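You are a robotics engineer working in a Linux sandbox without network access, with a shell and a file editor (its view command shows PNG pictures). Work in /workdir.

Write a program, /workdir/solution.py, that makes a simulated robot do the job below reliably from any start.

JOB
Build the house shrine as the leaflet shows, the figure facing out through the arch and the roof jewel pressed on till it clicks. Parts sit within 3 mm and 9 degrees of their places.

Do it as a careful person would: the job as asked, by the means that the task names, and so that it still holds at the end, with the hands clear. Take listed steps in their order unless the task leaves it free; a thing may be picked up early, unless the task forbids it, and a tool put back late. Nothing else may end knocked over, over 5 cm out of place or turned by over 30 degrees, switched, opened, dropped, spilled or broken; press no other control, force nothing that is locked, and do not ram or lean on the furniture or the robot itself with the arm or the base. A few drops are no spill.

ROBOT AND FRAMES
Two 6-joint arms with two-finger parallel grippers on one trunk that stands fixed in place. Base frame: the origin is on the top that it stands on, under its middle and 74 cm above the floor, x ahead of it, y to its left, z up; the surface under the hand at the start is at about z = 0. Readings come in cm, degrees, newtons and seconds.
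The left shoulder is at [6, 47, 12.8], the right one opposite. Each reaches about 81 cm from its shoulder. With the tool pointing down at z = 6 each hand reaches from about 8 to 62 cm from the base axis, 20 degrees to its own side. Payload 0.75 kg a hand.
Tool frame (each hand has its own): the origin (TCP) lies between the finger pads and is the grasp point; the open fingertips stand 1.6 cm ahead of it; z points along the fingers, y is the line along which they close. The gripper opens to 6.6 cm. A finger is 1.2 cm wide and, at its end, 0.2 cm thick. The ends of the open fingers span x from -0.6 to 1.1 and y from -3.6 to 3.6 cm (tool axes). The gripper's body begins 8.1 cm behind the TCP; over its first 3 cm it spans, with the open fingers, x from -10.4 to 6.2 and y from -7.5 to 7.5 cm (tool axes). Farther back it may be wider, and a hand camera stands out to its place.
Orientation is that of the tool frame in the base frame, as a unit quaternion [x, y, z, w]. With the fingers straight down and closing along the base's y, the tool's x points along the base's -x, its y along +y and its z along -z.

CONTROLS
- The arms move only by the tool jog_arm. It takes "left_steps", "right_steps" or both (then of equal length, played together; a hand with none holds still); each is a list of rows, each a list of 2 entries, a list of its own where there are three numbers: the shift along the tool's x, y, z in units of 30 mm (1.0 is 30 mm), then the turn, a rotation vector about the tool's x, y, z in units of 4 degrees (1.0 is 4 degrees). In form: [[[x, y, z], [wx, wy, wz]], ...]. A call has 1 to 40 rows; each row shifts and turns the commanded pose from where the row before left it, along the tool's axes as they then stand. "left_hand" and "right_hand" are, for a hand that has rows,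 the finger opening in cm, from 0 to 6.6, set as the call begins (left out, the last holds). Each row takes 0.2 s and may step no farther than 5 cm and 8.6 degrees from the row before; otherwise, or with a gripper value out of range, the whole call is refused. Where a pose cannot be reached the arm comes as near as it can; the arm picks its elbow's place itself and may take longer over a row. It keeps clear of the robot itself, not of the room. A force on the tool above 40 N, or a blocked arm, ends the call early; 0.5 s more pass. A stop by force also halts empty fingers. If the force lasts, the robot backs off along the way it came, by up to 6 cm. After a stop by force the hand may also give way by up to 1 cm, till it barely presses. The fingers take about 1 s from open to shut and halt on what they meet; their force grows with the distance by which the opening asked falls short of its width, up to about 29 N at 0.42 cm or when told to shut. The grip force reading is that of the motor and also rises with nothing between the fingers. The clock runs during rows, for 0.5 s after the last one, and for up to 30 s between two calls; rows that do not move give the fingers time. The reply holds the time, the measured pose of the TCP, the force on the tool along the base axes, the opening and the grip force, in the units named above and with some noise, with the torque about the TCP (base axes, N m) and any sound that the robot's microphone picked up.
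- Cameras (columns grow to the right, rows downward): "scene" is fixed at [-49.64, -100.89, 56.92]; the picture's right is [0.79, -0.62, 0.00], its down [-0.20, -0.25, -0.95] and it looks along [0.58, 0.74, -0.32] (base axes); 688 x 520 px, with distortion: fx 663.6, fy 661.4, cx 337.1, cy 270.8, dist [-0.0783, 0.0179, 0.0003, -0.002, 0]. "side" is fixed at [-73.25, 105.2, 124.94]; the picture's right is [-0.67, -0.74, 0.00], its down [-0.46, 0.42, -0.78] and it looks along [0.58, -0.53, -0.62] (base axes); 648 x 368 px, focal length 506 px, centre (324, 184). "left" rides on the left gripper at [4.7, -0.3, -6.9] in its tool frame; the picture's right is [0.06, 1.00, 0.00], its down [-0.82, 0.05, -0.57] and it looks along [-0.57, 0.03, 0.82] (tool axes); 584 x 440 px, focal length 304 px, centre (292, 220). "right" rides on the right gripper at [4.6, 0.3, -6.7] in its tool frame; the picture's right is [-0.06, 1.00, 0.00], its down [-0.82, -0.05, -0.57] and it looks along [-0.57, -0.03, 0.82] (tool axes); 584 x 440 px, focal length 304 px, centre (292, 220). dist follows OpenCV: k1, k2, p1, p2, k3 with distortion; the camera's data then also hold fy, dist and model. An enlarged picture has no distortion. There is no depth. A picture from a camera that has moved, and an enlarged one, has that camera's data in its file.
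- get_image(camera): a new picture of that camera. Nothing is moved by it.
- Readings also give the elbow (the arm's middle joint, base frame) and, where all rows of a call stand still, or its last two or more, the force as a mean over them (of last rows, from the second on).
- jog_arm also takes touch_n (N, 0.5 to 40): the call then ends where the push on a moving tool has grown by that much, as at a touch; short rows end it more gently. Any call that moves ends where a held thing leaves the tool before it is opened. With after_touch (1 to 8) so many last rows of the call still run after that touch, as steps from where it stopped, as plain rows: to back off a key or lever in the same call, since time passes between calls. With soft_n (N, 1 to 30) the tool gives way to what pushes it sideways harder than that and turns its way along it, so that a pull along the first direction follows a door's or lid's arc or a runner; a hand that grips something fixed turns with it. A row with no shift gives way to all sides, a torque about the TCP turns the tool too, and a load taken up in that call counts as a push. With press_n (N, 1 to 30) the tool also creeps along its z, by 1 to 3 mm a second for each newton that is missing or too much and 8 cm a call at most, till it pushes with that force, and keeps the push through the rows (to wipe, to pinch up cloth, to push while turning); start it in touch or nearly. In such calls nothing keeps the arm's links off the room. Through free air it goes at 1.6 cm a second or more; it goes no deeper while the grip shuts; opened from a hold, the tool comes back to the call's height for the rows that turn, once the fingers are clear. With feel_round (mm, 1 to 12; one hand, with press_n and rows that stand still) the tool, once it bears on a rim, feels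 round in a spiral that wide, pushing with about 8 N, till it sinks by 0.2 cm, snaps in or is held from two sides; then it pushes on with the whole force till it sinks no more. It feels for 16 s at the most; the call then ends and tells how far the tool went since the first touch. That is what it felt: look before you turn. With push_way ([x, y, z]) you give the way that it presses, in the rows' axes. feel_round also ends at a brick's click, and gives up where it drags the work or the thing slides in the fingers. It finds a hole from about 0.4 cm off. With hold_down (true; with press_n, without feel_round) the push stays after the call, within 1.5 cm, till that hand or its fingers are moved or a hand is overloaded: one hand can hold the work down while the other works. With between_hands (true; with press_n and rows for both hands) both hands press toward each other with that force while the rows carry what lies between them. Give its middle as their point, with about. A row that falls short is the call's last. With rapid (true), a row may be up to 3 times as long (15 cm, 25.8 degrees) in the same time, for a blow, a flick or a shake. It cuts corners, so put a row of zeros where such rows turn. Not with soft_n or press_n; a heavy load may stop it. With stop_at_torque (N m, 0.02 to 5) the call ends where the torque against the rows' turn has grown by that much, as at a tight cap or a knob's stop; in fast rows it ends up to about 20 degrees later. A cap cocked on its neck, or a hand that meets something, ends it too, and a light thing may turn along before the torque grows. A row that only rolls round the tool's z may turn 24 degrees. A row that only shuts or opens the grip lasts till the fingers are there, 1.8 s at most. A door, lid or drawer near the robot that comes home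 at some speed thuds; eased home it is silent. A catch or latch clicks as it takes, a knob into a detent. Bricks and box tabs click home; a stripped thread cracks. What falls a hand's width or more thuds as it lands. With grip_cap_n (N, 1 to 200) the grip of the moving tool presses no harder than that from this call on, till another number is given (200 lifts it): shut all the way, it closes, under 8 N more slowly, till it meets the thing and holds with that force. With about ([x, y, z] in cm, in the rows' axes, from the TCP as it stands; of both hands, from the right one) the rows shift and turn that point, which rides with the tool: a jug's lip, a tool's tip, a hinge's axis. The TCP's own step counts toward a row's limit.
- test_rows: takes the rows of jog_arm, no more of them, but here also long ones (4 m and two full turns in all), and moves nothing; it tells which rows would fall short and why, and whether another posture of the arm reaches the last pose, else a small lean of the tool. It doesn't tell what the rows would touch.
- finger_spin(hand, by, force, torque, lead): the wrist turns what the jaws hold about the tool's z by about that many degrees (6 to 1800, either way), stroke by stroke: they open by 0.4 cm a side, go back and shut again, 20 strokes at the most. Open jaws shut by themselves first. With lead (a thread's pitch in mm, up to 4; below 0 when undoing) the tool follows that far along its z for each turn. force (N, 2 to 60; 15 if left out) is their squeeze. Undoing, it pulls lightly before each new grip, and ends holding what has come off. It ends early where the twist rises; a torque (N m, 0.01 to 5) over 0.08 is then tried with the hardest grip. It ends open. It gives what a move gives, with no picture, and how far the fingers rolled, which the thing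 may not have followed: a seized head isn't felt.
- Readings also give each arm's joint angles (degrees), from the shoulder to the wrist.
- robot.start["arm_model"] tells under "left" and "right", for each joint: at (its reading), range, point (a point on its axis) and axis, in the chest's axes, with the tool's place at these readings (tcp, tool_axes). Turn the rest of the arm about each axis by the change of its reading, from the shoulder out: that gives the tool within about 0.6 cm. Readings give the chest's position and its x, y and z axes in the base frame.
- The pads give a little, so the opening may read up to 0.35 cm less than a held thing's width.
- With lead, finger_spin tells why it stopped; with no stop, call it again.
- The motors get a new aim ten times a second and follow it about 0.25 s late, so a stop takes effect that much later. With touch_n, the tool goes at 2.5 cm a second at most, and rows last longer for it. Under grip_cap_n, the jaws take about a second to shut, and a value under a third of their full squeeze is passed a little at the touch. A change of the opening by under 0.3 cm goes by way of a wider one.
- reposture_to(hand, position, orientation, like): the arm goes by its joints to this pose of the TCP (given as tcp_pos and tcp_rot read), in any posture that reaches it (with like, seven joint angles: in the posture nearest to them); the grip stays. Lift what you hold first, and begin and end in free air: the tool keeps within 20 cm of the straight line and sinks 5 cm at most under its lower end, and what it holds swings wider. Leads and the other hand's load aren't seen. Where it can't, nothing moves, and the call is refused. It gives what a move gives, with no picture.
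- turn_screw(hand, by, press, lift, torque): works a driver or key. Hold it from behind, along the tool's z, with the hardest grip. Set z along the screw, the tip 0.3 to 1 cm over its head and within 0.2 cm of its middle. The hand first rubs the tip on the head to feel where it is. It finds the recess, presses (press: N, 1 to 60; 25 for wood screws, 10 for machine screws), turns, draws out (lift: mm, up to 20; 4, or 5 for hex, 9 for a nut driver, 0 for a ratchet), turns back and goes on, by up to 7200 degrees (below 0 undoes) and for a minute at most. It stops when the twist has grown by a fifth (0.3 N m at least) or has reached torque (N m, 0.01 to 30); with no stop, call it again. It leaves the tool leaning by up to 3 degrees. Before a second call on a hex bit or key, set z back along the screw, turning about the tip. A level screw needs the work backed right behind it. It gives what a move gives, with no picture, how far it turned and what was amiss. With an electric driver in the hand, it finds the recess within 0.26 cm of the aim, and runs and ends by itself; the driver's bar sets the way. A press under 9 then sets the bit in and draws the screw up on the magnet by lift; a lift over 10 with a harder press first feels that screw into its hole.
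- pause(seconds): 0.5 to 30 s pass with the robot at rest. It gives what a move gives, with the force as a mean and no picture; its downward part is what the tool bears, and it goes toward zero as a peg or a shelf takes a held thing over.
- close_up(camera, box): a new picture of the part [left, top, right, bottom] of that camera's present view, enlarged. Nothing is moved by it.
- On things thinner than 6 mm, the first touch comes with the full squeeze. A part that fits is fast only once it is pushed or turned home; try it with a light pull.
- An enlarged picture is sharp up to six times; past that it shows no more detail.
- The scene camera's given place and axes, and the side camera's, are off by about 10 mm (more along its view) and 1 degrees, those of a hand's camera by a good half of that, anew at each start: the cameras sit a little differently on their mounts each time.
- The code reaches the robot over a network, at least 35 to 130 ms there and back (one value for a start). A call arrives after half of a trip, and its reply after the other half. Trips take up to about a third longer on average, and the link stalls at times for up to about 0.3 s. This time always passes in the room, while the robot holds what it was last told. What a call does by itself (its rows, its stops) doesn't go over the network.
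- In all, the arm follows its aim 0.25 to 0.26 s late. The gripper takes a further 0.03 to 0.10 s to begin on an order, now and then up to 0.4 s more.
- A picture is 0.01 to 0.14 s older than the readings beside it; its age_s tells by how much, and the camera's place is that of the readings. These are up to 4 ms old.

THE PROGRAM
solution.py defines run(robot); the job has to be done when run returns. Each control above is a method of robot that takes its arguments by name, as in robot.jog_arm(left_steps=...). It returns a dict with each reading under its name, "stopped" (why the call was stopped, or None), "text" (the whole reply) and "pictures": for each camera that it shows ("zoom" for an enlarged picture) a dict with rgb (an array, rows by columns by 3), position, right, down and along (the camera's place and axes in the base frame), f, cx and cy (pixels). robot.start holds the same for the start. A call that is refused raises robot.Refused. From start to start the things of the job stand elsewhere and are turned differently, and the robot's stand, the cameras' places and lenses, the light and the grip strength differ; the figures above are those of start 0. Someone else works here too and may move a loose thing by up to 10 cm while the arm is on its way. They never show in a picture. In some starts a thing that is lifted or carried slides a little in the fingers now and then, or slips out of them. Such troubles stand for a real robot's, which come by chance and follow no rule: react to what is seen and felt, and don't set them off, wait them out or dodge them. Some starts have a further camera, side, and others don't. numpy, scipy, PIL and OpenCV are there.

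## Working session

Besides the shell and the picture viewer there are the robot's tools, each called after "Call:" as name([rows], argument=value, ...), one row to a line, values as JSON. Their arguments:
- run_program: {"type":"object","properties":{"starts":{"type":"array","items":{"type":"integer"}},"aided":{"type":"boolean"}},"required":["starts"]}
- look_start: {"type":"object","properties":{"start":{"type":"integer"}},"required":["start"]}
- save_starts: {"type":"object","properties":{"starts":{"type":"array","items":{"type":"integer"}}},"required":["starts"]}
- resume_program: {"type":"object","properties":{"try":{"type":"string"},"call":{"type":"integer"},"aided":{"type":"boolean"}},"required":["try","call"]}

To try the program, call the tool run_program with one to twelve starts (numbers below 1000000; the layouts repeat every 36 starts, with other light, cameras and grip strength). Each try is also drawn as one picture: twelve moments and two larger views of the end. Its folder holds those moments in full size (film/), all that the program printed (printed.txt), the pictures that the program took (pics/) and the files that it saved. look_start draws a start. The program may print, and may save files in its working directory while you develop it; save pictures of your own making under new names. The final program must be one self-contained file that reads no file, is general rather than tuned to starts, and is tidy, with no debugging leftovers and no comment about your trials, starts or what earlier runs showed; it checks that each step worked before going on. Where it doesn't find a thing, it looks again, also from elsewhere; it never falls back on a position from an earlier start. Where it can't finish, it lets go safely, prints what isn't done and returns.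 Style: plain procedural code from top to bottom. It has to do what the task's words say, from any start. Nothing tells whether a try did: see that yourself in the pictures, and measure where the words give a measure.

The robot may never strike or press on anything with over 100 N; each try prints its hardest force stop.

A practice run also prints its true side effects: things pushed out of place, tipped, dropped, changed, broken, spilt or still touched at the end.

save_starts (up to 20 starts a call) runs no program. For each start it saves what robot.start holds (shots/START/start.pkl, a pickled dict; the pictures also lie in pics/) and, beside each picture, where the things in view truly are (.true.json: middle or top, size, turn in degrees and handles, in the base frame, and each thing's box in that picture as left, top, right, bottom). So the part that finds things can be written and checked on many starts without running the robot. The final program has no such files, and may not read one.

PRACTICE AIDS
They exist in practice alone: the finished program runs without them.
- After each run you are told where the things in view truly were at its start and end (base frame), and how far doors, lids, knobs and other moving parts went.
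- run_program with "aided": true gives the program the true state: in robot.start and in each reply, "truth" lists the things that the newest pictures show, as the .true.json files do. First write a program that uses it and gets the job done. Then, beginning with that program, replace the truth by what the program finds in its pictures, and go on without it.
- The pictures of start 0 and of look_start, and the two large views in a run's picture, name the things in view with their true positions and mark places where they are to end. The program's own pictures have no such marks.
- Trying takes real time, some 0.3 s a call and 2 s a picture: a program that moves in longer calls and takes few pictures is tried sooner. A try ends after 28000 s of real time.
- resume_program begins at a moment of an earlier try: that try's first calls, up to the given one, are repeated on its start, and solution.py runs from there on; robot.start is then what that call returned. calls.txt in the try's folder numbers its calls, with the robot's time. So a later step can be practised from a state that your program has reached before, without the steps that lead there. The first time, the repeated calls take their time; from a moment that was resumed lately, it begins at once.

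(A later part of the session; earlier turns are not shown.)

Call:
run_program(starts=[5041,5043,5046,5049,5052,5055,5057,5061])

```text
start 5041: the program ran to its end; ended at 1867 s after 1214 calls; force stops 0; side effects: none; picture: runs/038_start5041/film.png
truly, at the start (base frame, cm): shrine base middle [20.9, 1.5, 1.7], turned -65.0 degrees; lotus seat middle [41.6, -3.6, 1.3], turned 179.0 degrees; robed figure middle [35.2, -31.9, 3.7], turned 47.0 degrees; leaf halo middle [43.7, -42.3, 6.6], turned 1.0 degrees; lattice panel middle [43.5, -24.6, 6.5], turned 1.0 degrees; arch panel middle [43.6, -29.0, 6.5], turned 1.0 degrees; lattice panel middle [43.6, -33.4, 6.5], turned 1.0 degrees; plain panel middle [43.7, -37.8, 6.5], turned 1.0 degrees; grooved post middle [25.4, 36.3, 8.0], turned -108.0 degrees; grooved post middle [23.9, 31.5, 8.0], turned -108.0 degrees; grooved post middle [22.3, 26.8, 8.0], turned -108.0 degrees; grooved post middle [20.7, 22.0, 8.0], turned -108.0 degrees; ceiling board middle [43.7, 16.1, 1.2], turned -95.0 degrees; shrine roof middle [49.6, 39.5, 3.0], turned 60.0 degrees; candlestick middle [43.1, -14.8, 3.2], turned -55.0 degrees; candlestick middle [32.0, -23.4, 3.2], turned -86.0 degrees
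truly, at the end (base frame, cm): shrine base middle [21.7, -4.1, 1.7], turned -77.0 degrees; lotus seat middle [24.3, -3.5, 3.7], turned 103.0 degrees; robed figure middle [24.3, -3.4, 7.8], turned -76.0 degrees; leaf halo middle [27.3, -2.8, 7.0], turned -77.0 degrees; lattice panel middle [25.7, -7.8, 8.3], turned 13.0 degrees; arch panel middle [20.3, -4.4, 8.3], turned 103.0 degrees; lattice panel middle [23.7, 1.0, 8.3], turned 12.0 degrees; plain panel middle [29.1, -2.4, 8.3], turned 103.0 degrees; grooved post middle [21.3, -8.8, 8.4], turned -168.0 degrees; grooved post middle [19.3, 0.0, 8.4], turned -164.0 degrees; grooved post middle [30.1, -6.8, 8.4], turned 102.0 degrees; grooved post middle [28.1, 1.9, 8.4], turned 103.0 degrees; ceiling board middle [24.7, -3.5, 15.6], turned -167.0 degrees; shrine roof middle [24.6, -3.4, 18.4], turned 13.0 degrees; candlestick middle [14.0, -0.7, 5.0], turned -87.0 degrees; candlestick middle [16.1, -10.5, 5.0], turned -101.0 degrees
built 18 True  ha. loxxxxxxxxx. fi. po. po. po. po. plfx. la. la. ar. bo. ca. ca. li. ce. ro. je~. cpu 182 MB 444

start 5043: the program ran to its end; ended at 1635 s after 1035 calls; force stops 0; side effects: none; picture: runs/038_start5043/film.png
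truly, at the start (base frame, cm): shrine base middle [35.2, 2.1, 1.7], turned -90.0 degrees; lotus seat middle [9.2, -10.7, 1.3], turned -147.0 degrees; robed figure middle [49.5, -26.9, 3.7], turned 51.0 degrees; leaf halo middle [41.2, -31.4, 6.6], turned 2.0 degrees; lattice panel middle [40.7, -13.7, 6.5], turned 2.0 degrees; arch panel middle [40.8, -18.1, 6.5], turned 2.0 degrees; lattice panel middle [41.0, -22.5, 6.5], turned 2.0 degrees; plain panel middle [41.1, -26.9, 6.5], turned 2.0 degrees; grooved post middle [17.0, 30.4, 8.0], turned -71.0 degrees; grooved post middle [18.6, 25.7, 8.0], turned -71.0 degrees; grooved post middle [20.2, 20.9, 8.0], turned -71.0 degrees; grooved post middle [21.8, 16.2, 8.0], turned -71.0 degrees; ceiling board middle [41.9, 20.4, 1.2], turned -94.0 degrees; shrine roof middle [52.8, 40.2, 3.0], turned -174.0 degrees; candlestick middle [33.6, -45.4, 3.2], turned -80.0 degrees; candlestick middle [48.3, -2.8, 3.2], turned 137.0 degrees
truly, at the end (base frame, cm): shrine base middle [23.6, -2.9, 1.7], turned -79.0 degrees; lotus seat middle [26.3, -2.4, 3.7], turned 102.0 degrees; robed figure middle [26.3, -2.4, 7.8], turned -78.0 degrees; leaf halo middle [29.2, -1.8, 7.0], turned -79.0 degrees; lattice panel middle [27.5, -6.7, 8.3], turned 11.0 degrees; arch panel middle [22.1, -3.2, 8.3], turned -79.0 degrees; lattice panel middle [25.6, 2.1, 8.3], turned -169.0 degrees; plain panel middle [31.0, -1.4, 8.3], turned 101.0 degrees; grooved post middle [30.1, 3.0, 8.4], turned -79.0 degrees; grooved post middle [31.9, -5.9, 8.4], turned -79.0 degrees; grooved post middle [21.2, 1.2, 8.4], turned -78.0 degrees; grooved post middle [23.0, -7.6, 8.4], turned -78.0 degrees; ceiling board middle [26.6, -2.4, 15.6], turned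 11.0 degrees; shrine roof middle [26.6, -2.3, 18.4], turned 101.0 degrees; candlestick middle [17.9, -9.1, 5.0], turned -53.0 degrees; candlestick middle [15.9, 0.6, 5.0], turned 60.0 degrees
built 18 True  ha. lo. fi. po. po. po. po. pl. la. la. ar. bo. ca. ca. li. ce. ro. je~. cpu 140 MB 453

start 5046: the program ran to its end; ended at 1910 s after 1166 calls; force stops 1, the hardest at 42 N; side effects: none; picture: runs/038_start5046/film.png
truly, at the start (base frame, cm): shrine base middle [34.5, -1.8, 1.7], turned -98.0 degrees; lotus seat middle [16.7, 1.3, 1.3], turned -63.0 degrees; robed figure middle [46.3, -16.4, 3.7], turned 71.0 degrees; leaf halo middle [33.3, -42.6, 6.6], turned 7.0 degrees; lattice panel middle [31.1, -24.9, 6.5], turned 7.0 degrees; arch panel middle [31.6, -29.3, 6.5], turned 7.0 degrees; lattice panel middle [32.2, -33.7, 6.5], turned 7.0 degrees; plain panel middle [32.7, -38.0, 6.5], turned 7.0 degrees; grooved post middle [28.5, 32.9, 8.0], turned -98.0 degrees; grooved post middle [27.8, 28.0, 8.0], turned -98.0 degrees; grooved post middle [27.0, 23.0, 8.0], turned -98.0 degrees; grooved post middle [26.3, 18.1, 8.0], turned -98.0 degrees; ceiling board middle [44.4, 16.3, 1.2], turned -92.0 degrees; shrine roof middle [46.5, 37.8, 3.0], turned -72.0 degrees; candlestick middle [44.2, -40.8, 3.2], turned -153.0 degrees; candlestick middle [17.3, -13.4, 3.2], turned -91.0 degrees
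truly, at the end (base frame, cm): shrine base middle [22.3, -3.1, 1.7], turned -87.0 degrees; lotus seat middle [25.0, -3.0, 3.7], turned 93.0 degrees; robed figure middle [25.0, -3.0, 7.8], turned -85.0 degrees; leaf halo middle [28.0, -2.9, 7.0], turned 93.0 degrees; lattice panel middle [25.6, -7.4, 8.3], turned -177.0 degrees; arch panel middle [20.9, -3.2, 8.3], turned 93.0 degrees; lattice panel middle [25.0, 1.5, 8.3], turned 3.0 degrees; plain panel middle [29.8, -2.8, 8.3], turned 93.0 degrees; grooved post middle [21.0, -7.7, 8.4], turned -177.0 degrees; grooved post middle [20.6, 1.3, 8.4], turned 93.0 degrees; grooved post middle [30.0, -7.3, 8.4], turned 92.0 degrees; grooved post middle [29.6, 1.7, 8.4], turned 93.0 degrees; ceiling board middle [25.4, -3.0, 15.6], turned 3.0 degrees; shrine roof middle [25.4, -3.0, 18.4], turned 93.0 degrees; candlestick middle [15.2, 1.5, 5.0], turned -178.0 degrees; candlestick middle [15.7, -8.4, 5.0], turned -162.0 degrees
built 18 True ! ha. lo. fi. po. po. po. po. pl. la. la. ar. bo. ca. ca. li. ce. ro. je~. cpu 164 MB 445

start 5049: the program ran to its end; ended at 1615 s after 1052 calls; force stops 0; side effects: none; picture: runs/038_start5049/film.png
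truly, at the start (base frame, cm): shrine base middle [40.4, -0.7, 1.7], turned -78.0 degrees; lotus seat middle [23.5, -15.1, 1.3], turned -108.0 degrees; robed figure middle [25.6, -7.7, 3.7], turned -91.0 degrees; leaf halo middle [39.8, -39.8, 6.6], turned 0.0 degrees; lattice panel middle [39.8, -22.0, 6.5], turned 0.0 degrees; arch panel middle [39.8, -26.4, 6.5], turned 0.0 degrees; lattice panel middle [39.8, -30.8, 6.5], turned 0.0 degrees; plain panel middle [39.8, -35.3, 6.5], turned 0.0 degrees; grooved post middle [27.2, 32.0, 8.0], turned -74.0 degrees; grooved post middle [28.6, 27.2, 8.0], turned -74.0 degrees; grooved post middle [30.0, 22.4, 8.0], turned -74.0 degrees; grooved post middle [31.3, 17.6, 8.0], turned -74.0 degrees; ceiling board middle [43.3, 19.0, 1.2], turned -87.0 degrees; shrine roof middle [58.9, 40.9, 3.0], turned 80.0 degrees; candlestick middle [9.3, -21.2, 3.2], turned 38.0 degrees; candlestick middle [50.8, -44.2, 3.2], turned -128.0 degrees
truly, at the end (base frame, cm): shrine base middle [23.0, -2.6, 1.7], turned -77.0 degrees; lotus seat middle [25.7, -2.0, 3.7], turned -167.0 degrees; robed figure middle [25.7, -2.0, 7.8], turned -77.0 degrees; leaf halo middle [28.6, -1.4, 7.0], turned -78.0 degrees; lattice panel middle [27.0, -6.3, 8.3], turned -167.0 degrees; arch panel middle [21.6, -2.9, 8.3], turned -78.0 degrees; lattice panel middle [25.0, 2.5, 8.3], turned 13.0 degrees; plain panel middle [30.3, -1.0, 8.3], turned 103.0 degrees; grooved post middle [22.5, -7.4, 8.4], turned 13.0 degrees; grooved post middle [20.6, 1.5, 8.4], turned 103.0 degrees; grooved post middle [31.3, -5.3, 8.4], turned -77.0 degrees; grooved post middle [29.4, 3.4, 8.4], turned -77.0 degrees; ceiling board middle [43.3, 19.0, 1.2], turned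 -87.0 degrees; shrine roof middle [58.9, 40.9, 3.0], turned 80.0 degrees; candlestick middle [9.3, -21.2, 3.2], turned 38.0 degrees; candlestick middle [50.8, -44.2, 3.2], turned -128.0 degrees
built 11 False  ha. lo. fi. po. po. po. po. plfxfxfxfxfxfxfxfxfxfxR. la. la. ar. bo! cpu 152 MB 456

start 5052: the program ran to its end; ended at 1948 s after 1232 calls; force stops 0; side effects: none; picture: runs/038_start5052/film.png
truly, at the start (base frame, cm): shrine base middle [34.1, 1.8, 1.7], turned -93.0 degrees; lotus seat middle [25.6, -17.5, 1.3], turned 49.0 degrees; robed figure middle [49.3, -24.2, 3.7], turned 53.0 degrees; leaf halo middle [35.8, -39.0, 6.6], turned -11.0 degrees; lattice panel middle [39.1, -21.6, 6.5], turned -11.0 degrees; arch panel middle [38.3, -25.9, 6.5], turned -11.0 degrees; lattice panel middle [37.5, -30.2, 6.5], turned -11.0 degrees; plain panel middle [36.7, -34.5, 6.5], turned -11.0 degrees; grooved post middle [24.5, 34.3, 8.0], turned -109.0 degrees; grooved post middle [22.8, 29.6, 8.0], turned -109.0 degrees; grooved post middle [21.2, 24.9, 8.0], turned -109.0 degrees; grooved post middle [19.5, 20.2, 8.0], turned -109.0 degrees; ceiling board middle [39.8, 19.1, 1.2], turned -83.0 degrees; shrine roof middle [44.8, 39.3, 3.0], turned 51.0 degrees; candlestick middle [47.1, -32.0, 3.2], turned 173.0 degrees; candlestick middle [45.3, -14.2, 3.2], turned -67.0 degrees
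truly, at the end (base frame, cm): shrine base middle [24.3, -2.7, 1.7], turned -71.0 degrees; lotus seat middle [26.9, -1.8, 3.7], turned 20.0 degrees; robed figure middle [26.9, -1.8, 7.8], turned -71.0 degrees; leaf halo middle [29.7, -0.8, 7.0], turned 109.0 degrees; lattice panel middle [28.8, -6.0, 8.3], turned -161.0 degrees; arch panel middle [23.0, -3.2, 8.3], turned -71.0 degrees; lattice panel middle [25.8, 2.6, 8.3], turned -161.0 degrees; plain panel middle [31.4, -0.3, 8.3], turned -71.0 degrees; grooved post middle [24.5, -7.5, 8.4], turned -161.0 degrees; grooved post middle [21.5, 1.1, 8.4], turned 19.0 degrees; grooved post middle [33.0, -4.5, 8.4], turned 109.0 degrees; grooved post middle [30.0, 4.0, 8.4], turned -71.0 degrees; ceiling board middle [27.3, -1.7, 15.6], turned 109.0 degrees; shrine roof middle [27.3, -1.7, 18.4], turned 109.0 degrees; candlestick middle [19.5, -9.7, 5.0], turned -166.0 degrees; candlestick middle [16.2, -0.2, 5.0], turned -69.0 degrees
built 18 True  ha. lo. fi. po. po. po. pox. pl. la. la. ar. bo. ca. ca. li. ce. ro!. je~. cpu 203 MB 471

start 5055: the program ran to its end; ended at 1641 s after 1042 calls; force stops 0; side effects: none; picture: runs/038_start5055/film.png
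truly, at the start (base frame, cm): shrine base middle [22.4, 5.5, 1.7], turned 103.0 degrees; lotus seat middle [46.7, -24.1, 1.3], turned -42.0 degrees; robed figure middle [57.3, -25.8, 3.7], turned 88.0 degrees; leaf halo middle [31.0, -28.8, 6.6], turned -15.0 degrees; lattice panel middle [35.5, -11.6, 6.5], turned -15.0 degrees; arch panel middle [34.4, -15.9, 6.5], turned -15.0 degrees; lattice panel middle [33.3, -20.2, 6.5], turned -15.0 degrees; plain panel middle [32.1, -24.4, 6.5], turned -15.0 degrees; grooved post middle [20.6, 35.7, 8.0], turned -116.0 degrees; grooved post middle [18.4, 31.2, 8.0], turned -116.0 degrees; grooved post middle [16.2, 26.7, 8.0], turned -116.0 degrees; grooved post middle [13.9, 22.3, 8.0], turned -116.0 degrees; ceiling board middle [37.3, 24.9, 1.2], turned -75.0 degrees; shrine roof middle [41.9, 46.5, 3.0], turned -21.0 degrees; candlestick middle [20.4, -9.9, 3.2], turned -178.0 degrees; candlestick middle [9.2, -32.3, 3.2], turned 51.0 degrees
truly, at the end (base frame, cm): shrine base middle [18.6, -6.8, 1.7], turned 80.0 degrees; lotus seat middle [16.0, -6.3, 3.7], turned -10.0 degrees; robed figure middle [16.1, -6.3, 7.8], turned 81.0 degrees; leaf halo middle [13.0, -5.8, 7.0], turned -100.0 degrees; lattice panel middle [16.4, -1.8, 8.3], turned -9.0 degrees; arch panel middle [20.1, -7.0, 8.3], turned -100.0 degrees; lattice panel middle [14.9, -10.7, 8.3], turned 171.0 degrees; plain panel middle [11.3, -5.5, 8.3], turned -99.0 degrees; grooved post middle [20.9, -2.6, 8.4], turned 171.0 degrees; grooved post middle [19.4, -11.5, 8.4], turned 80.0 degrees; grooved post middle [12.0, -1.1, 8.4], turned -99.0 degrees; grooved post middle [10.5, -10.0, 8.4], turned 80.0 degrees; ceiling board middle [15.7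, -6.3, 15.6], turned 80.0 degrees; shrine roof middle [15.6, -6.3, 18.4], turned -10.0 degrees; candlestick middle [24.6, -12.8, 5.0], turned -173.0 degrees; candlestick middle [26.3, -2.9, 5.0], turned -65.0 degrees
built 18 True  ha. lo. fi. po. po. po. po. pl. la. la. ar. bo. ca. ca. li. ce. ro. je~. cpu 140 MB 460

start 5057: the program ran to its end; ended at 1646 s after 1016 calls; force stops 0; side effects: none; picture: runs/038_start5057/film.png
truly, at the start (base frame, cm): shrine base middle [31.3, 0.3, 1.7], turned -4.0 degrees; lotus seat middle [10.4, -15.5, 1.3], turned -68.0 degrees; robed figure middle [22.1, -31.9, 3.7], turned -152.0 degrees; leaf halo middle [33.3, -39.6, 6.6], turned -1.0 degrees; lattice panel middle [33.7, -21.8, 6.5], turned -1.0 degrees; arch panel middle [33.6, -26.2, 6.5], turned -1.0 degrees; lattice panel middle [33.5, -30.6, 6.5], turned -1.0 degrees; plain panel middle [33.4, -35.0, 6.5], turned -1.0 degrees; grooved post middle [21.5, 31.7, 8.0], turned -84.0 degrees; grooved post middle [22.1, 26.7, 8.0], turned -84.0 degrees; grooved post middle [22.6, 21.7, 8.0], turned -84.0 degrees; grooved post middle [23.2, 16.7, 8.0], turned -84.0 degrees; ceiling board middle [34.6, 25.0, 1.2], turned 4.0 degrees; shrine roof middle [30.4, 44.8, 3.0], turned -6.0 degrees; candlestick middle [47.4, -17.7, 3.2], turned 38.0 degrees; candlestick middle [41.9, -24.6, 3.2], turned -59.0 degrees
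truly, at the end (base frame, cm): shrine base middle [29.9, -4.8, 1.7], turned 19.0 degrees; lotus seat middle [29.1, -2.2, 3.7], turned 108.0 degrees; robed figure middle [29.1, -2.2, 7.8], turned 18.0 degrees; leaf halo middle [28.1, 0.6, 7.0], turned 18.0 degrees; lattice panel middle [33.2, -0.5, 8.3], turned -71.0 degrees; arch panel middle [30.5, -6.2, 8.3], turned -162.0 degrees; lattice panel middle [24.7, -3.3, 8.3], turned 109.0 degrees; plain panel middle [27.5, 2.3, 8.3], turned 18.0 degrees; grooved post middle [34.7, -4.8, 8.4], turned 18.0 degrees; grooved post middle [26.1, -7.7, 8.4], turned -72.0 degrees; grooved post middle [31.8, 3.7, 8.4], turned -161.0 degrees; grooved post middle [23.3, 0.9, 8.4], turned -161.0 degrees; ceiling board middle [29.0, -2.0, 15.6], turned 109.0 degrees; shrine roof middle [29.0, -2.0, 18.4], turned 19.0 degrees; candlestick middle [36.9, -9.7, 5.0], turned 118.0 degrees; candlestick middle [27.4, -12.9, 5.0], turned 7.0 degrees
built 18 True  ha. lo. fi. po. po. po. po. pl. la. la. ar. bo. ca. ca. li. ce. ro. je~. cpu 141 MB 444

start 5061: the program ran to its end; ended at 1609 s after 1008 calls; force stops 0; side effects: none; picture: runs/038_start5061/film.png
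truly, at the start (base frame, cm): shrine base middle [34.0, -1.8, 1.7], turned -94.0 degrees; lotus seat middle [49.5, -9.8, 1.3], turned 135.0 degrees; robed figure middle [17.6, -21.6, 3.7], turned -8.0 degrees; leaf halo middle [39.8, -39.8, 6.6], turned 0.0 degrees; lattice panel middle [39.8, -22.0, 6.5], turned 0.0 degrees; arch panel middle [39.8, -26.4, 6.5], turned 0.0 degrees; lattice panel middle [39.8, -30.8, 6.5], turned 0.0 degrees; plain panel middle [39.8, -35.3, 6.5], turned 0.0 degrees; grooved post middle [19.2, 33.2, 8.0], turned -100.0 degrees; grooved post middle [18.3, 28.3, 8.0], turned -100.0 degrees; grooved post middle [17.4, 23.3, 8.0], turned -100.0 degrees; grooved post middle [16.6, 18.4, 8.0], turned -100.0 degrees; ceiling board middle [34.1, 17.9, 1.2], turned -170.0 degrees; shrine roof middle [37.5, 42.5, 3.0], turned -81.0 degrees; candlestick middle [34.9, -17.1, 3.2], turned 92.0 degrees; candlestick middle [20.2, -40.2, 3.2], turned 19.0 degrees
truly, at the end (base frame, cm): shrine base middle [21.9, -4.6, 1.7], turned -83.0 degrees; lotus seat middle [24.6, -4.3, 3.7], turned 97.0 degrees; robed figure middle [24.6, -4.2, 7.8], turned -82.0 degrees; leaf halo middle [27.5, -4.0, 7.0], turned -82.0 degrees; lattice panel middle [25.4, -8.7, 8.3], turned -173.0 degrees; arch panel middle [20.4, -4.9, 8.3], turned 97.0 degrees; lattice panel middle [24.4, 0.2, 8.3], turned 8.0 degrees; plain panel middle [29.3, -3.7, 8.3], turned -83.0 degrees; grooved post middle [28.8, 0.8, 8.4], turned 97.0 degrees; grooved post middle [29.9, -8.2, 8.4], turned 97.0 degrees; grooved post middle [19.8, -0.4, 8.4], turned -172.0 degrees; grooved post middle [21.0, -9.3, 8.4], turned 7.0 degrees; ceiling board middle [24.9, -4.3, 15.6], turned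 -83.0 degrees; shrine roof middle [24.9, -4.2, 18.4], turned 97.0 degrees; candlestick middle [14.5, -0.5, 5.0], turned 38.0 degrees; candlestick middle [15.7, -10.4, 5.0], turned -140.0 degrees
built 18 True  ha. lo. fi. po. po. po. po. pl. la. la. ar. bo. ca. ca. li. ce. ro. je~. cpu 141 MB 447
```

```bash
cd /workdir; grep -v "^[0-9]* t [0-9]* cpu [0-9]*  | site [^;]*\(; aside [a-z 0-9]*\)*$" /tmp/p1.txt | cut -c1-220; wc -l /tmp/p1.txt; grep -n "!!\|??" runs/038_start*/trace.txt | grep -v snap | cut -c1-240; grep -v "sink\|poise" runs/038_start5049/trace.txt | sed -n '/===== bowl/,$p' | cut -c1-190 | head -70
```

```text
78 t 1136 cpu 20  | site [20. -3.] 12; aside lotus; cost jewel 4.4; foot jewel -0.0; aside jewel
84 t 1039 cpu 15  | site [28. -5.] 24; cost plain 6.6
85 t 1091 cpu 17  | site [22. -5.] 24; aside lotus; cost plain 5.5
91 t 1111 cpu 15  | site [22.  1.] 12; aside figure; aside bowl; cost plain 5.0
110 t 1091 cpu 24  | site [22.  1.] 12; aside figure; cost plain 4.3; cost lattice 1 4.2
112 t 1122 cpu 24  | site [30. -1.] 12; aside figure; aside lid; cost plain 4.0; cost lattice 1 4.8
113 t 1055 cpu 23  | site [24. -5.] 12; aside jewel; cost plain 4.3
114 t 1134 cpu 24  | site [22. -3.] 12; aside lotus; foot jewel 0.4; aside jewel
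141 t 1055 cpu 20  | site [24. -3.] 0; cost plain 4.3
72 /tmp/p1.txt
runs/038_start5046/trace.txt:39: 286.2 #164    !! stopped in row 5 (left hand): the force on the tool passed its limit at 42 N (the readings []
runs/038_start5049/trace.txt:555:1540.4 #1015    !! stopped in row 17 (right hand): the held thing left the tool; the commanded pose is now th ['heard: thud']
runs/038_start5052/trace.txt:526:1556.3 #1016    !! stopped in row 7 (left hand): the held thing left the tool; the commanded pose is now the  []
1516.7 #999 ===== bowl
1529.1 #1006   sight 126 bowl right True share 1.00 suits 0.59 [ 0.02 -0.05  0.02 -0.01 -0.   -0.  ]
1538.4 #1012   grasped bowl right gap 3.86 33.0 tilt 18
1540.4 #1015    !! stopped in row 17 (right hand): the held thing left the tool; the commanded pose is now th ['heard: thud']
1544.7 #1015 the right arm was stopped: stopped in row 17 (right hand): the held thing left the tool; the commanded pose is now the measured one
1575.8 #1032   examined bowl [ 24.89 -14.18   2.88] -37.2 2 share 0.94 suits 0.56
1584.6 #1038   examined base [22.78 -3.02 -0.03] -78.0 2 share 0.85 suits 0.49
1584.6 #1038 no grip on the bowl is within reach
1595.8 #1044   examined base [22.67 -2.94  0.  ] -78.0 2 share 0.86 suits 0.51
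1595.8 #1044 no grip on the bowl is within reach
1607.1 #1050   examined base [22.63 -2.92  0.01] -77.7 2 share 0.84 suits 0.54
1607.1 #1050 no grip on the bowl is within reach
1607.1 #1050 Traceback (most recent call last):
  File "solution.py", line 2486, in _
    inner(name)
    ~~~~~^^^^^^
  File "solution.py", line 2234, in seat_part
    raise Trouble('the %s is not in its seat' % name)
<run_path>.Trouble: the bowl is not in its seat

1607.1 #1050 Stopped: the bowl is not in its seat
1615.0 #1052 Not done: bowl, candlestick 1, candlestick 2, lid, ceiling, roof, jewel
```

View /workdir/runs/038_start5049/film.png

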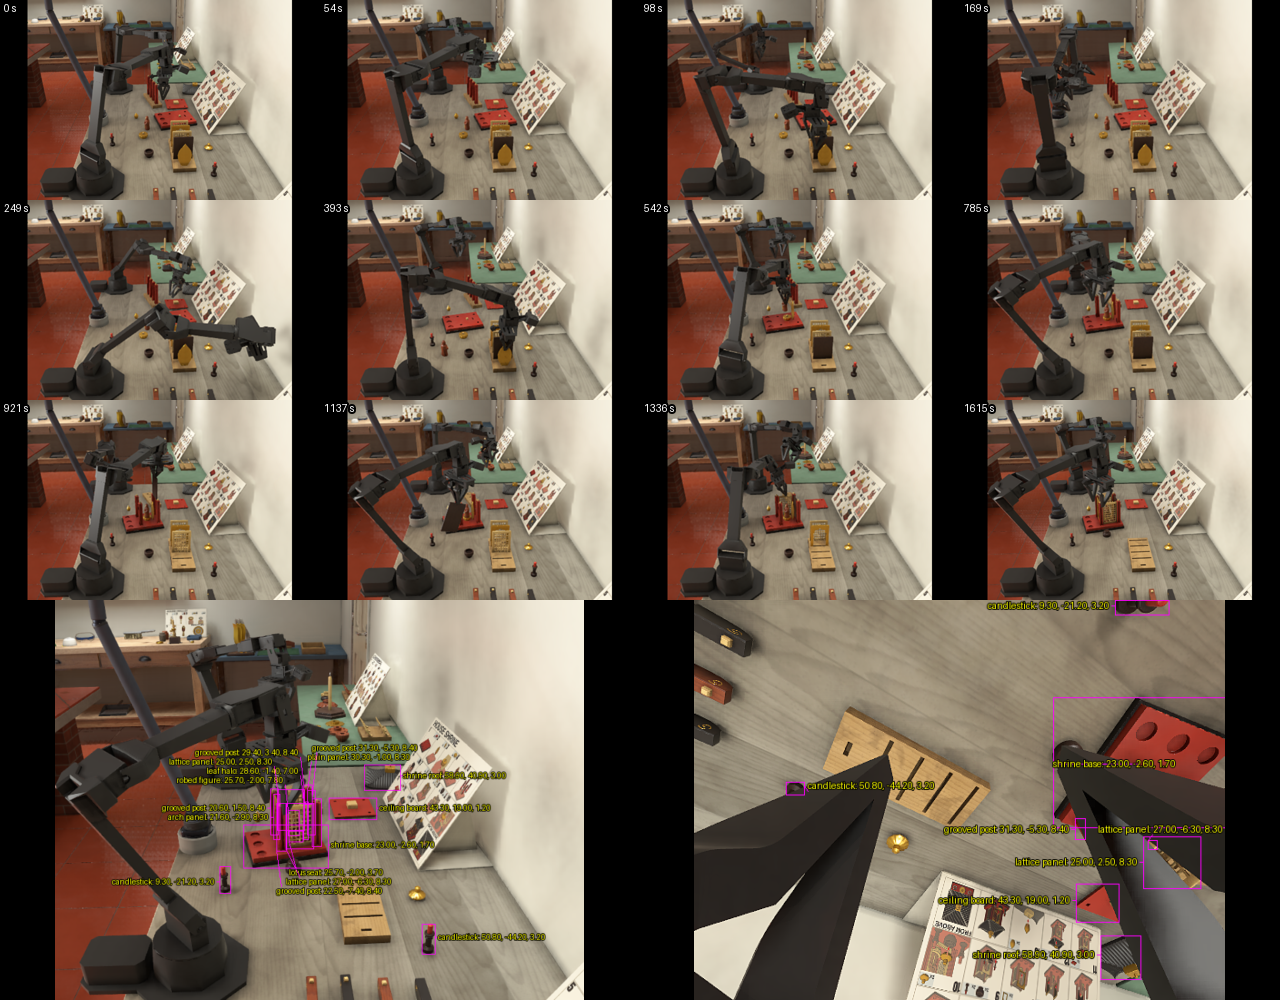

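```bash
cd /workdir; for f in runs/*/trace.txt; do awk -v f=$f '/grasped/{g=$0; n++} /left the tool/{ if ($0 ~ /!!/) print f, "n=" n, substr(g,1,60), "|", $1, $7, ($0 ~ /thud/ ? "thud" : "")}' $f; done; echo; for r in runs/*/trace.txt; do echo $r $(grep -c grasped $r); done | awk '{s+=$2; if($2>0)n++} END{print n, s}'; grep -v "sink\|poise" runs/038_start5052/trace.txt | sed -n '/===== roof/,/===== jewel/p' | cut -c1-170 | head -20; sed -n 25,50p runs/038_start5046/trace.txt | cut -c1-200
```

```text
runs/024_start13/trace.txt n=7  785.8 #302   grasped ceiling left gap 2.93 32.8 tilt 24 | 785.8 7 
runs/024_start13/trace.txt n=8  861.5 #331   grasped ceiling left gap 2.93 33.5 tilt 24 | 863.5 9 
runs/034_start2036/trace.txt n=7  628.1 #311   grasped post 3 left gap 1.72 21.4 tilt 13 | 630.1 10 
runs/037_start4050/trace.txt n=6  596.7 #353   grasped plain right gap 0.39 26.1 tilt 12 | 596.7 7 
runs/038_start5049/trace.txt n=15 1538.4 #1012   grasped bowl right gap 3.86 33.0 tilt 18 | 1540.4 17 thud
runs/038_start5052/trace.txt n=18 1556.3 #1015   grasped roof left gap 3.35 33.4 tilt 24 | 1556.3 7 

56 765
1538.2 #1003 ===== roof
1548.3 #1010   sight 118 roof left True share 0.80 suits 0.47 [ 0.    0.04  0.04 -0.03 -0.01 -0.09]
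1556.3 #1015   grasped roof left gap 3.35 33.4 tilt 24
1556.3 #1016    !! stopped in row 7 (left hand): the held thing left the tool; the commanded pose is now the  []
1558.7 #1016 the left arm was stopped: stopped in row 7 (left hand): the held thing left the tool; the commanded pose is now the measured one
1587.9 #1033   examined roof [53.26 38.37 10.45] -153.6 2 share 0.11 suits 0.01
1599.4 #1039   examined roof [40.67 35.43 11.03] 53.8 2 share 0.17 suits 0.06
1626.6 #1054   examined roof [42.52 38.54  0.78] 97.2 2 share 0.15 suits 0.04
1640.7 #1060   examined roof [44.69 41.76 -0.1 ] -19.7 2 share 0.20 suits 0.04
1670.2 #1075   examined roof [46.4  37.2   1.63] 154.3 2 share 0.28 suits 0.11
1681.1 #1081   examined roof [49.49 43.88  1.13] -171.4 2 share 0.20 suits 0.09
1722.2 #1100   examined roof [40.72 38.    2.82] 99.4 2 share 0.13 suits 0.03
1732.4 #1106   examined roof [41.72 35.56  2.41] -31.2 2 share 0.17 suits 0.08
1762.2 #1121   examined roof [44.39 43.16 -0.05] 32.0 2 share 0.24 suits 0.14
1773.1 #1127   examined roof [47.54 36.02  1.3 ] 124.2 2 share 0.17 suits 0.03
1783.0 #1133 roof peak 0.27 [45.  39.5]
1792.1 #1139   examined roof [44.84 39.41  0.19] 141.0 2 share 0.84 suits 0.35
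1802.1 #1145   examined base [25.06 -2.57 -0.02] -70.2 2 share 0.90 suits 0.60
1813.5 #1152   sight 131 roof left True share 0.82 suits 0.43 [ 0.11  0.1   0.02  0.15  0.07 -0.3 ]
1822.6 #1158   grasped roof left gap 3.37 33.0 tilt 24
 235.3 #141 CHECKPOINT survey cpu 30
 235.3 #141 site [34.83 -1.56] -97 -> [22. -3.] -85 ['lotus', 'jewel']
 260.5 #148   sight 13 lotus left True share 0.87 suits 0.70 [-0.05  0.01 -0.01 -0.01 -0.02 -0.4 ]
 262.0 #149   poise 1 [ 0.03  0.08  2.81 -0.8   3.02 -0.29] q [ 77.  30.  81.  -0.  72. -59.]
 263.7 #150     sink 1.70: 1.91 [ 0.1   0.07 -0.57  1.96 -0.37] fz 1.8
 265.3 #151     sink 0.60: 0.52 [-0.06 -0.02 -0.45  0.83 -0.07] fz 0.5
 266.9 #152     sink -0.08: -0.23 [-0.01  0.08  0.03 -0.22  0.2 ] fz -0.3
 268.9 #153   grasped lotus left gap 4.25 32.6 tilt 0
 277.9 #158   poise 2 [ 0.06 -0.    2.33 -2.68  4.46 -0.03] q [ 66. -11. 141.  -0.  55. -99.]
 279.6 #159     sink 1.00: 0.98 [-0.01 -0.   -1.41  1.96 -0.12] fz 0.3
 281.2 #160     sink 0.58: 0.56 [ 0.02  0.03 -0.8   1.06 -0.14] fz -0.6
 282.8 #161     sink 0.16: 0.25 [ 0.02  0.07 -0.2   0.16 -0.04] fz -1.0
 284.4 #162     sink -0.15: 0.14 [-0.03  0.04  0.45 -0.85  0.08] fz 18.7
 286.2 #163     sink -0.26: 0.02 [ 0.04  0.13  1.27 -2.05  0.18] fz 25.1
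 286.2 #164    !! stopped in row 5 (left hand): the force on the tool passed its limit at 42 N (the readings []
 287.7 #164 the left arm was stopped: stopped in row 5 (left hand): the force on the tool passed its limit at 42 N (the readings are from after the stop); the commanded pose is now the measured one
 299.0 #171   poise 4 [-0.03 -0.02  2.   -1.04  2.74  0.04] q [ 77.  31.  82.   0.  70. -59.]
 300.7 #172     sink 1.00: 0.98 [-0.03 -0.01 -0.72  1.74 -0.  ] fz 1.1
 302.3 #173     sink 0.58: 0.66 [ 0.04  0.11 -0.37  1.14  0.09] fz 1.1
 303.9 #174     sink 0.26: 0.37 [ 0.07  0.11 -0.3   0.79 -0.08] fz 1.6
 305.5 #175     sink -0.03: 0.08 [ 0.05  0.1  -0.18  0.59 -0.04] fz 1.0
 307.1 #176     sink -0.32: -0.12 [ 0.08  0.13 -0.11  0.24 -0.05] fz 5.3
 308.8 #177     sink -0.40: -0.13 [ 0.09  0.14 -0.21  0.18 -0.05] fz 7.9
 310.4 #178     sink -0.55: -0.14 [ 0.12  0.17  0.03 -0.22  0.05] fz 12.1
 323.8 #187   examined base [34.8  -1.53 -0.09] -97.3 2 share 0.96 suits 0.60
 323.8 #187 site [34.8  -1.53] -97 -> [22. -3.] -85 ['lotus', 'jewel']
```

```bash
cd /workdir; sed -n '/===== plain/,/===== lattice 1/p' runs/038_start5049/trace.txt | grep -v "poise" | cut -c1-215 | awk '/gauge|>>|right|not|does/' | head -75
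```

```text
 858.1 #526   sight 54 plain right True share 0.58 suits 0.62 [-0.05  0.04  0.01 -0.17 -0.06 -0.44]
 866.4 #531   grasped plain right gap 0.4 32.6 tilt 24
 879.5 #539   gauge 55 plain ++ OK 0.66 [0.86 0.46] moved [-0.15  0.01 -0.37 -0.52  1.95 -0.39] off [-0.05  0.24 14.32 -0.4   1.3  -0.91] sd [0.53 1.67 1.36] [-0.01 -0.02] [-0.    0.06]
 895.6 #549   gauge 56 plain +++ OK 0.74 [0.81 0.86 0.49] moved [ 0.67  0.07  0.02  0.23 -3.9   0.44] off [ 0.73  0.05 12.91  0.58 -3.33  1.12] sd [0.27 0.33 0.41] [-0.01 -0.02] [ 0.08 -0.04]
 901.2 #553   gauge 57 plain ++ OK 0.74 [0.87 0.54] moved [-0.   -0.06 -0.01 -0.29 -0.22  0.02] off [ 0.2  -0.09 11.48 -1.81 -1.73  0.22] sd [0.32 0.27 0.38] [-0.19 -0.03] [ 0.14 -0.04]
 901.2 #553   >> feed_panel False
 901.2 #553   >> insert False
 903.8 #556   gauge 58 plain ++ OK 0.83 [0.98 0.58] moved [ 0.    0.18 -0.21  0.97 -0.1   0.12] off [ 0.25  0.08 13.8  -0.8  -2.02  0.27] sd [0.39 0.39 0.5 ] [-0.02  0.02] [0.03 0.01]
 912.2 #563   gauge 59 plain ++ OK 0.83 [0.99 0.56] moved [-0.01 -0.01  0.   -0.1  -0.01 -0.14] off [ 0.23 -0.02 12.86  0.4   0.31 -0.46] sd [0.31 0.32 0.4 ] [-0.02  0.01] [0.04 0.05]
 917.4 #567   gauge 60 plain ++ OK 0.76 [0.88 0.54] moved [ 0.11 -0.04 -0.03 -0.2  -0.5   0.01] off [ 0.06 -0.14 11.95 -0.02  0.17  0.11] sd [0.31 0.29 0.38] [-0.04 -0.  ] [-0.13  0.03]
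 921.3 #569   >> feed_panel False
 921.3 #569   >> insert False
 928.1 #574   gauge 61 plain ++ OK 0.74 [0.78 0.66] moved [ 0.29 -0.11 -0.19 -0.32 -1.63  0.08] off [ 0.02 -0.15 13.5  -0.28 -1.31  0.12] sd [0.41 1.03 1.  ] [0.   0.01] [-0.    0.05]
 941.1 #584   gauge 62 plain +++ OK 0.72 [0.78 0.74 0.57] moved [-0.2  -0.02  0.14 -0.36  1.21  0.25] off [-0.24 -0.32 13.12 -0.28  1.65  0.71] sd [0.27 0.32 0.44] [-0.02  0.05] [0.03 0.06]
 946.8 #588   gauge 63 plain ++ OK 0.72 [0.74 0.68] moved [-0.01  0.01  0.02  0.05  0.08 -0.03] off [-0.07 -0.03 12.32  0.52  0.58  0.55] sd [0.43 0.3  0.4 ] [-0.02  0.06] [0.02 0.04]
 950.6 #590   >> feed_panel False
 950.6 #590   >> insert False
 952.4 #593   gauge 64 plain ++ OK 0.79 [0.82 0.73] moved [ 0.    0.12  0.1   0.46 -0.27 -0.11] off [ 0.14 -0.09 13.87  0.85 -0.03  0.92] sd [0.42 0.46 0.62] [-0.04  0.12] [0.02 0.05]
 962.1 #601   gauge 65 plain ++ OK 0.77 [0.8  0.72] moved [ 0.04  0.   -0.03  0.04 -0.01 -0.01] off [ 0.26 -0.03 12.97  0.3   0.18 -0.1 ] sd [0.36 0.34 0.47] [-0.03  0.12] [0.03 0.06]
 967.4 #605   gauge 66 plain ++ OK 0.78 [0.79 0.75] moved [-0.01  0.04 -0.01  0.08  0.01 -0.16] off [-0.02 -0.04 12.32  0.3   0.37  0.16] sd [0.31 0.31 0.39] [-0.04  0.13] [0.02 0.06]
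 971.4 #609   gauge 67 plain ++ OK 0.76 [0.78 0.73] moved [-0.02 -0.03  0.    0.03  0.01  0.11] off [-0.01 -0.1  12.06  0.31  0.23  0.22] sd [0.31 0.31 0.4 ] [-0.04  0.12] [0.02 0.06]
 975.2 #611   >> feed_panel False
 975.2 #611   >> insert False
 980.9 #616   gauge 68 plain ++ OK 0.77 [0.8  0.71] moved [ 0.03 -0.13 -0.56 -0.18 -0.49 -1.38] off [-0.3  -0.19 13.31  0.17  0.06 -1.95] sd [0.44 0.81 0.65] [-0.01  0.05] [0.03 0.05]
 995.9 #627   gauge 69 plain +++ OK 0.79 [0.73 0.84 0.78] moved [0.04 0.01 0.04 0.   0.03 0.13] off [ 0.13 -0.16 12.88  0.21 -0.1   0.16] sd [0.25 0.33 0.4 ] [-0.02  0.07] [0.03 0.05]
1001.5 #631   gauge 70 plain ++ OK 0.81 [0.83 0.74] moved [ 0.02  0.02  0.02 -0.09 -0.04  0.05] off [-0.02 -0.04 12.05 -0.05  0.06  0.76] sd [0.31 0.29 0.4 ] [-0.03  0.08] [0.02 0.  ]
1003.8 #634   gauge 71 plain ++ OK 0.79 [0.79 0.8 ] moved [-0.01  0.02 -0.04 -0.05  0.06  0.02] off [-0.07 -0.05 11.79 -0.26 -0.02  0.45] sd [0.29 0.3  0.36] [-0.07  0.01] [ 0.02 -0.02]
1007.7 #636   >> feed_panel False
1007.7 #636   >> insert False
1009.5 #639   gauge 72 plain ++ OK 0.87 [0.88 0.84] moved [-0.02  0.13 -0.1   0.91  0.22  0.44] off [-0.15 -0.03 13.94  0.62 -0.08  1.64] sd [0.52 0.44 0.72] [-0.04  0.11] [ 0.05 -0.01]
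1017.9 #646   gauge 73 plain ++ OK 0.87 [0.89 0.82] moved [ 0.04  0.   -0.05  0.15 -0.05  0.04] off [ 0.14 -0.13 12.58  0.29  0.33 -0.01] sd [0.37 0.33 0.48] [-0.04  0.1 ] [ 0.04 -0.02]
1023.1 #650   gauge 74 plain ++ OK 0.86 [0.85 0.87] moved [ 0.08 -0.06 -0.01 -0.24 -0.51 -0.03] off [-0.12 -0.21 11.98 -0.18  0.35 -0.21] sd [0.31 0.31 0.39] [-0.14  0.02] [-0.07 -0.03]
1027.0 #652   >> feed_panel False
1027.0 #652   >> insert False
1033.9 #657   gauge 75 plain ++ OK 0.79 [0.77 0.83] moved [ 0.01 -0.08 -0.09 -0.91 -0.47  0.05] off [-0.17 -0.34 14.08 -0.8  -0.14  0.25] sd [0.61 1.64 0.8 ] [-0.    0.08] [0.04 0.02]
1047.7 #668   gauge 76 plain +++ OK 0.74 [0.82 0.66 0.75] moved [ 0.05  0.01 -0.   -0.04  0.06  0.06] off [ 0.2  -0.22 12.85 -0.12  0.27  0.16] sd [0.27 0.36 0.48] [-0.02  0.09] [0.01 0.04]
1053.4 #672   gauge 77 plain ++ OK 0.79 [0.79 0.81] moved [ 0.03  0.06  0.04  0.31 -0.19 -0.12] off [ 0.    0.01 12.17  0.68 -0.1   0.11] sd [0.41 0.34 0.45] [-0.03  0.12] [0.02 0.05]
1057.4 #674   >> feed_panel False
1057.4 #674   >> insert False
1059.2 #677   gauge 78 plain ++ OK 0.80 [0.79 0.83] moved [ 0.    0.07  0.05  0.23 -0.12 -0.12] off [-0.01  0.07 13.78  0.46 -0.46 -0.36] sd [0.58 0.51 0.85] [-0.04  0.13] [0.03 0.07]
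1069.0 #685   gauge 79 plain ++ OK 0.79 [0.8  0.75] moved [ 0.05  0.01 -0.01  0.04 -0.08 -0.07] off [ 0.14 -0.02 12.95  0.59  0.14 -0.09] sd [0.4  0.37 0.54] [-0.04  0.12] [0.04 0.07]
1074.5 #689   gauge 80 plain ++ OK 0.80 [0.79 0.83] moved [-0.2  -0.03 -0.01 -0.13  1.05 -0.05] off [-0.26 -0.28 11.9  -0.09  1.41  0.12] sd [0.33 0.33 0.44] [-0.36  0.09] [0.04 0.06]
1074.5 #689   >> feed_panel False
1074.5 #689   >> insert False
1079.8 #694   gauge 81 plain ++ OK 0.81 [0.79 0.86] moved [-0.14 -0.01  0.1  -0.11  0.52  0.12] off [-0.55 -0.29 14.42 -0.    1.99  0.66] sd [0.5  0.54 0.83] [-0.02  0.13] [0.05 0.07]
1091.8 #704   gauge 82 plain +++ OK 0.80 [0.78 0.83 0.75] moved [-0.02 -0.01 -0.01  0.11  0.23 -0.03] off [ 0.22 -0.01 12.7   0.32  0.    0.18] sd [0.29 0.3  0.41] [-0.04  0.12] [0.05 0.06]
1097.4 #708   gauge 83 plain ++ OK 0.86 [0.84 0.89] moved [-0.05 -0.03 -0.02  0.06  0.27  0.08] off [ 0.11 -0.2  12.04 -0.04  0.21  0.19] sd [0.33 0.32 0.41] [-0.1   0.09] [0.06 0.05]
1101.2 #710   >> feed_panel False
1101.2 #710   >> insert False
1103.0 #713   gauge 84 plain ++ OK 0.88 [0.89 0.86] moved [ 0.08  0.02 -0.03 -0.17 -0.34  0.02] off [-0.17 -0.22 13.92 -0.05  0.53  1.11] sd [0.44 0.41 0.64] [-0.02  0.13] [0.03 0.  ]
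1111.4 #720   gauge 85 plain ++ OK 0.83 [0.86 0.75] moved [ 0.04 -0.01 -0.03  0.08 -0.04  0.04] off [ 0.08 -0.14 13.3   0.33  0.06 -0.04] sd [0.36 0.33 0.48] [-0.02  0.14] [0.04 0.02]
1116.6 #724   gauge 86 plain ++ OK 0.86 [0.87 0.83] moved [-0.02  0.02 -0.02  0.05 -0.   -0.04] off [-0.   -0.24 12.04 -0.22 -0.08  0.31] sd [0.32 0.31 0.41] [-0.02  0.13] [0.06 0.02]
1118.8 #727   gauge 87 plain ++ OK 0.85 [0.86 0.81] moved [-0.63 -0.01  0.03  0.03  3.1   0.05] off [-0.33 -0.27 11.84 -0.29  3.11  0.19] sd [0.32 0.3  0.4 ] [-0.74  0.09] [ 0.04 -0.  ]
1118.8 #727   >> feed_panel False
1118.8 #727   >> insert False
1121.4 #728 the plain does not go into its seat
1131.2 #735   righting post 1 [-0.74  0.09]
1175.2 #763   gauge 90 plain ++ OK 0.78 [0.82 0.74] moved [ 0.08  0.18 -0.03  0.26  0.1   0.08] off [ 0.34  0.29 15.02  0.44 -0.06 -0.68] sd [0.55 1.5  0.92] [ 0.02 -0.02] [-0.    0.04]
1193.7 #776   gauge 91 plain +++ OK 0.73 [0.8  0.63 0.79] moved [ 0.09 -0.01  0.05 -0.39  0.23  0.16] off [ 0.16 -0.09 13.39 -0.25  0.52  0.64] sd [0.29 0.39 0.53] [0.   0.01] [0.04 0.04]
1199.2 #780   gauge 92 plain ++ OK 0.92 [0.96 0.83] moved [ 0.01  0.12  0.36  0.24  0.28 -0.01] off [ 0.11  0.01 12.01 -0.31 -0.26  0.48] sd [0.41 0.29 0.35] [-0.01  0.09] [0.04 0.04]
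1201.5 #783   gauge 93 plain ++ OK 0.91 [0.97 0.79] moved [ 0.02  0.01  0.02  0.02  0.01 -0.06] off [ 0.1   0.01 11.67 -0.48 -0.41  0.37] sd [0.4  0.29 0.34] [0.01 0.07] [0.11 0.02]
1205.3 #787   gauge 94 plain ++ OK 0.91 [0.97 0.78] moved [-0.02 -0.02  0.   -0.07  0.03 -0.01] off [ 0.02  0.01 11.02 -0.5  -0.55  0.44] sd [0.37 0.29 0.32] [ 0.   -0.02] [ 0.06 -0.03]
1207.8 #790   gauge 95 plain ++ OK 0.75 [0.78 0.69] moved [ 0.    0.04  0.01  0.05  0.02 -0.04] off [ 0.09 -0.02  8.29 -1.18 -1.3   0.04] sd [0.37 0.36 0.31] [ 0.01 -0.08] [ 0.16 -0.01]
1221.1 #797   >> feed_panel True
1227.5 #803   gauge 96 plain ++ OK 0.72 [0.93 0.46] moved [ 0.1  -0.08 -0.16 -0.   -0.34  0.05] off [-0.08  0.02 -0.14  0.18  0.17  0.07] sd [0.7  0.93 0.27] [-0.01 -0.  ] [0.04 0.04]
1227.5 #803   >> insert True
1233.2 #808   gauge 97 plain ++ OK 0.89 [0.98 0.83] moved [-0.01  0.03 -0.13 -0.28 -0.16 -0.4 ] off [-0.01 -0.01 -0.14 -0.28 -0.16 -0.47] sd [1.08 0.79 0.31] [-0.01  0.03] [0.04 0.09]
1233.2 #808   >> confirm True
```

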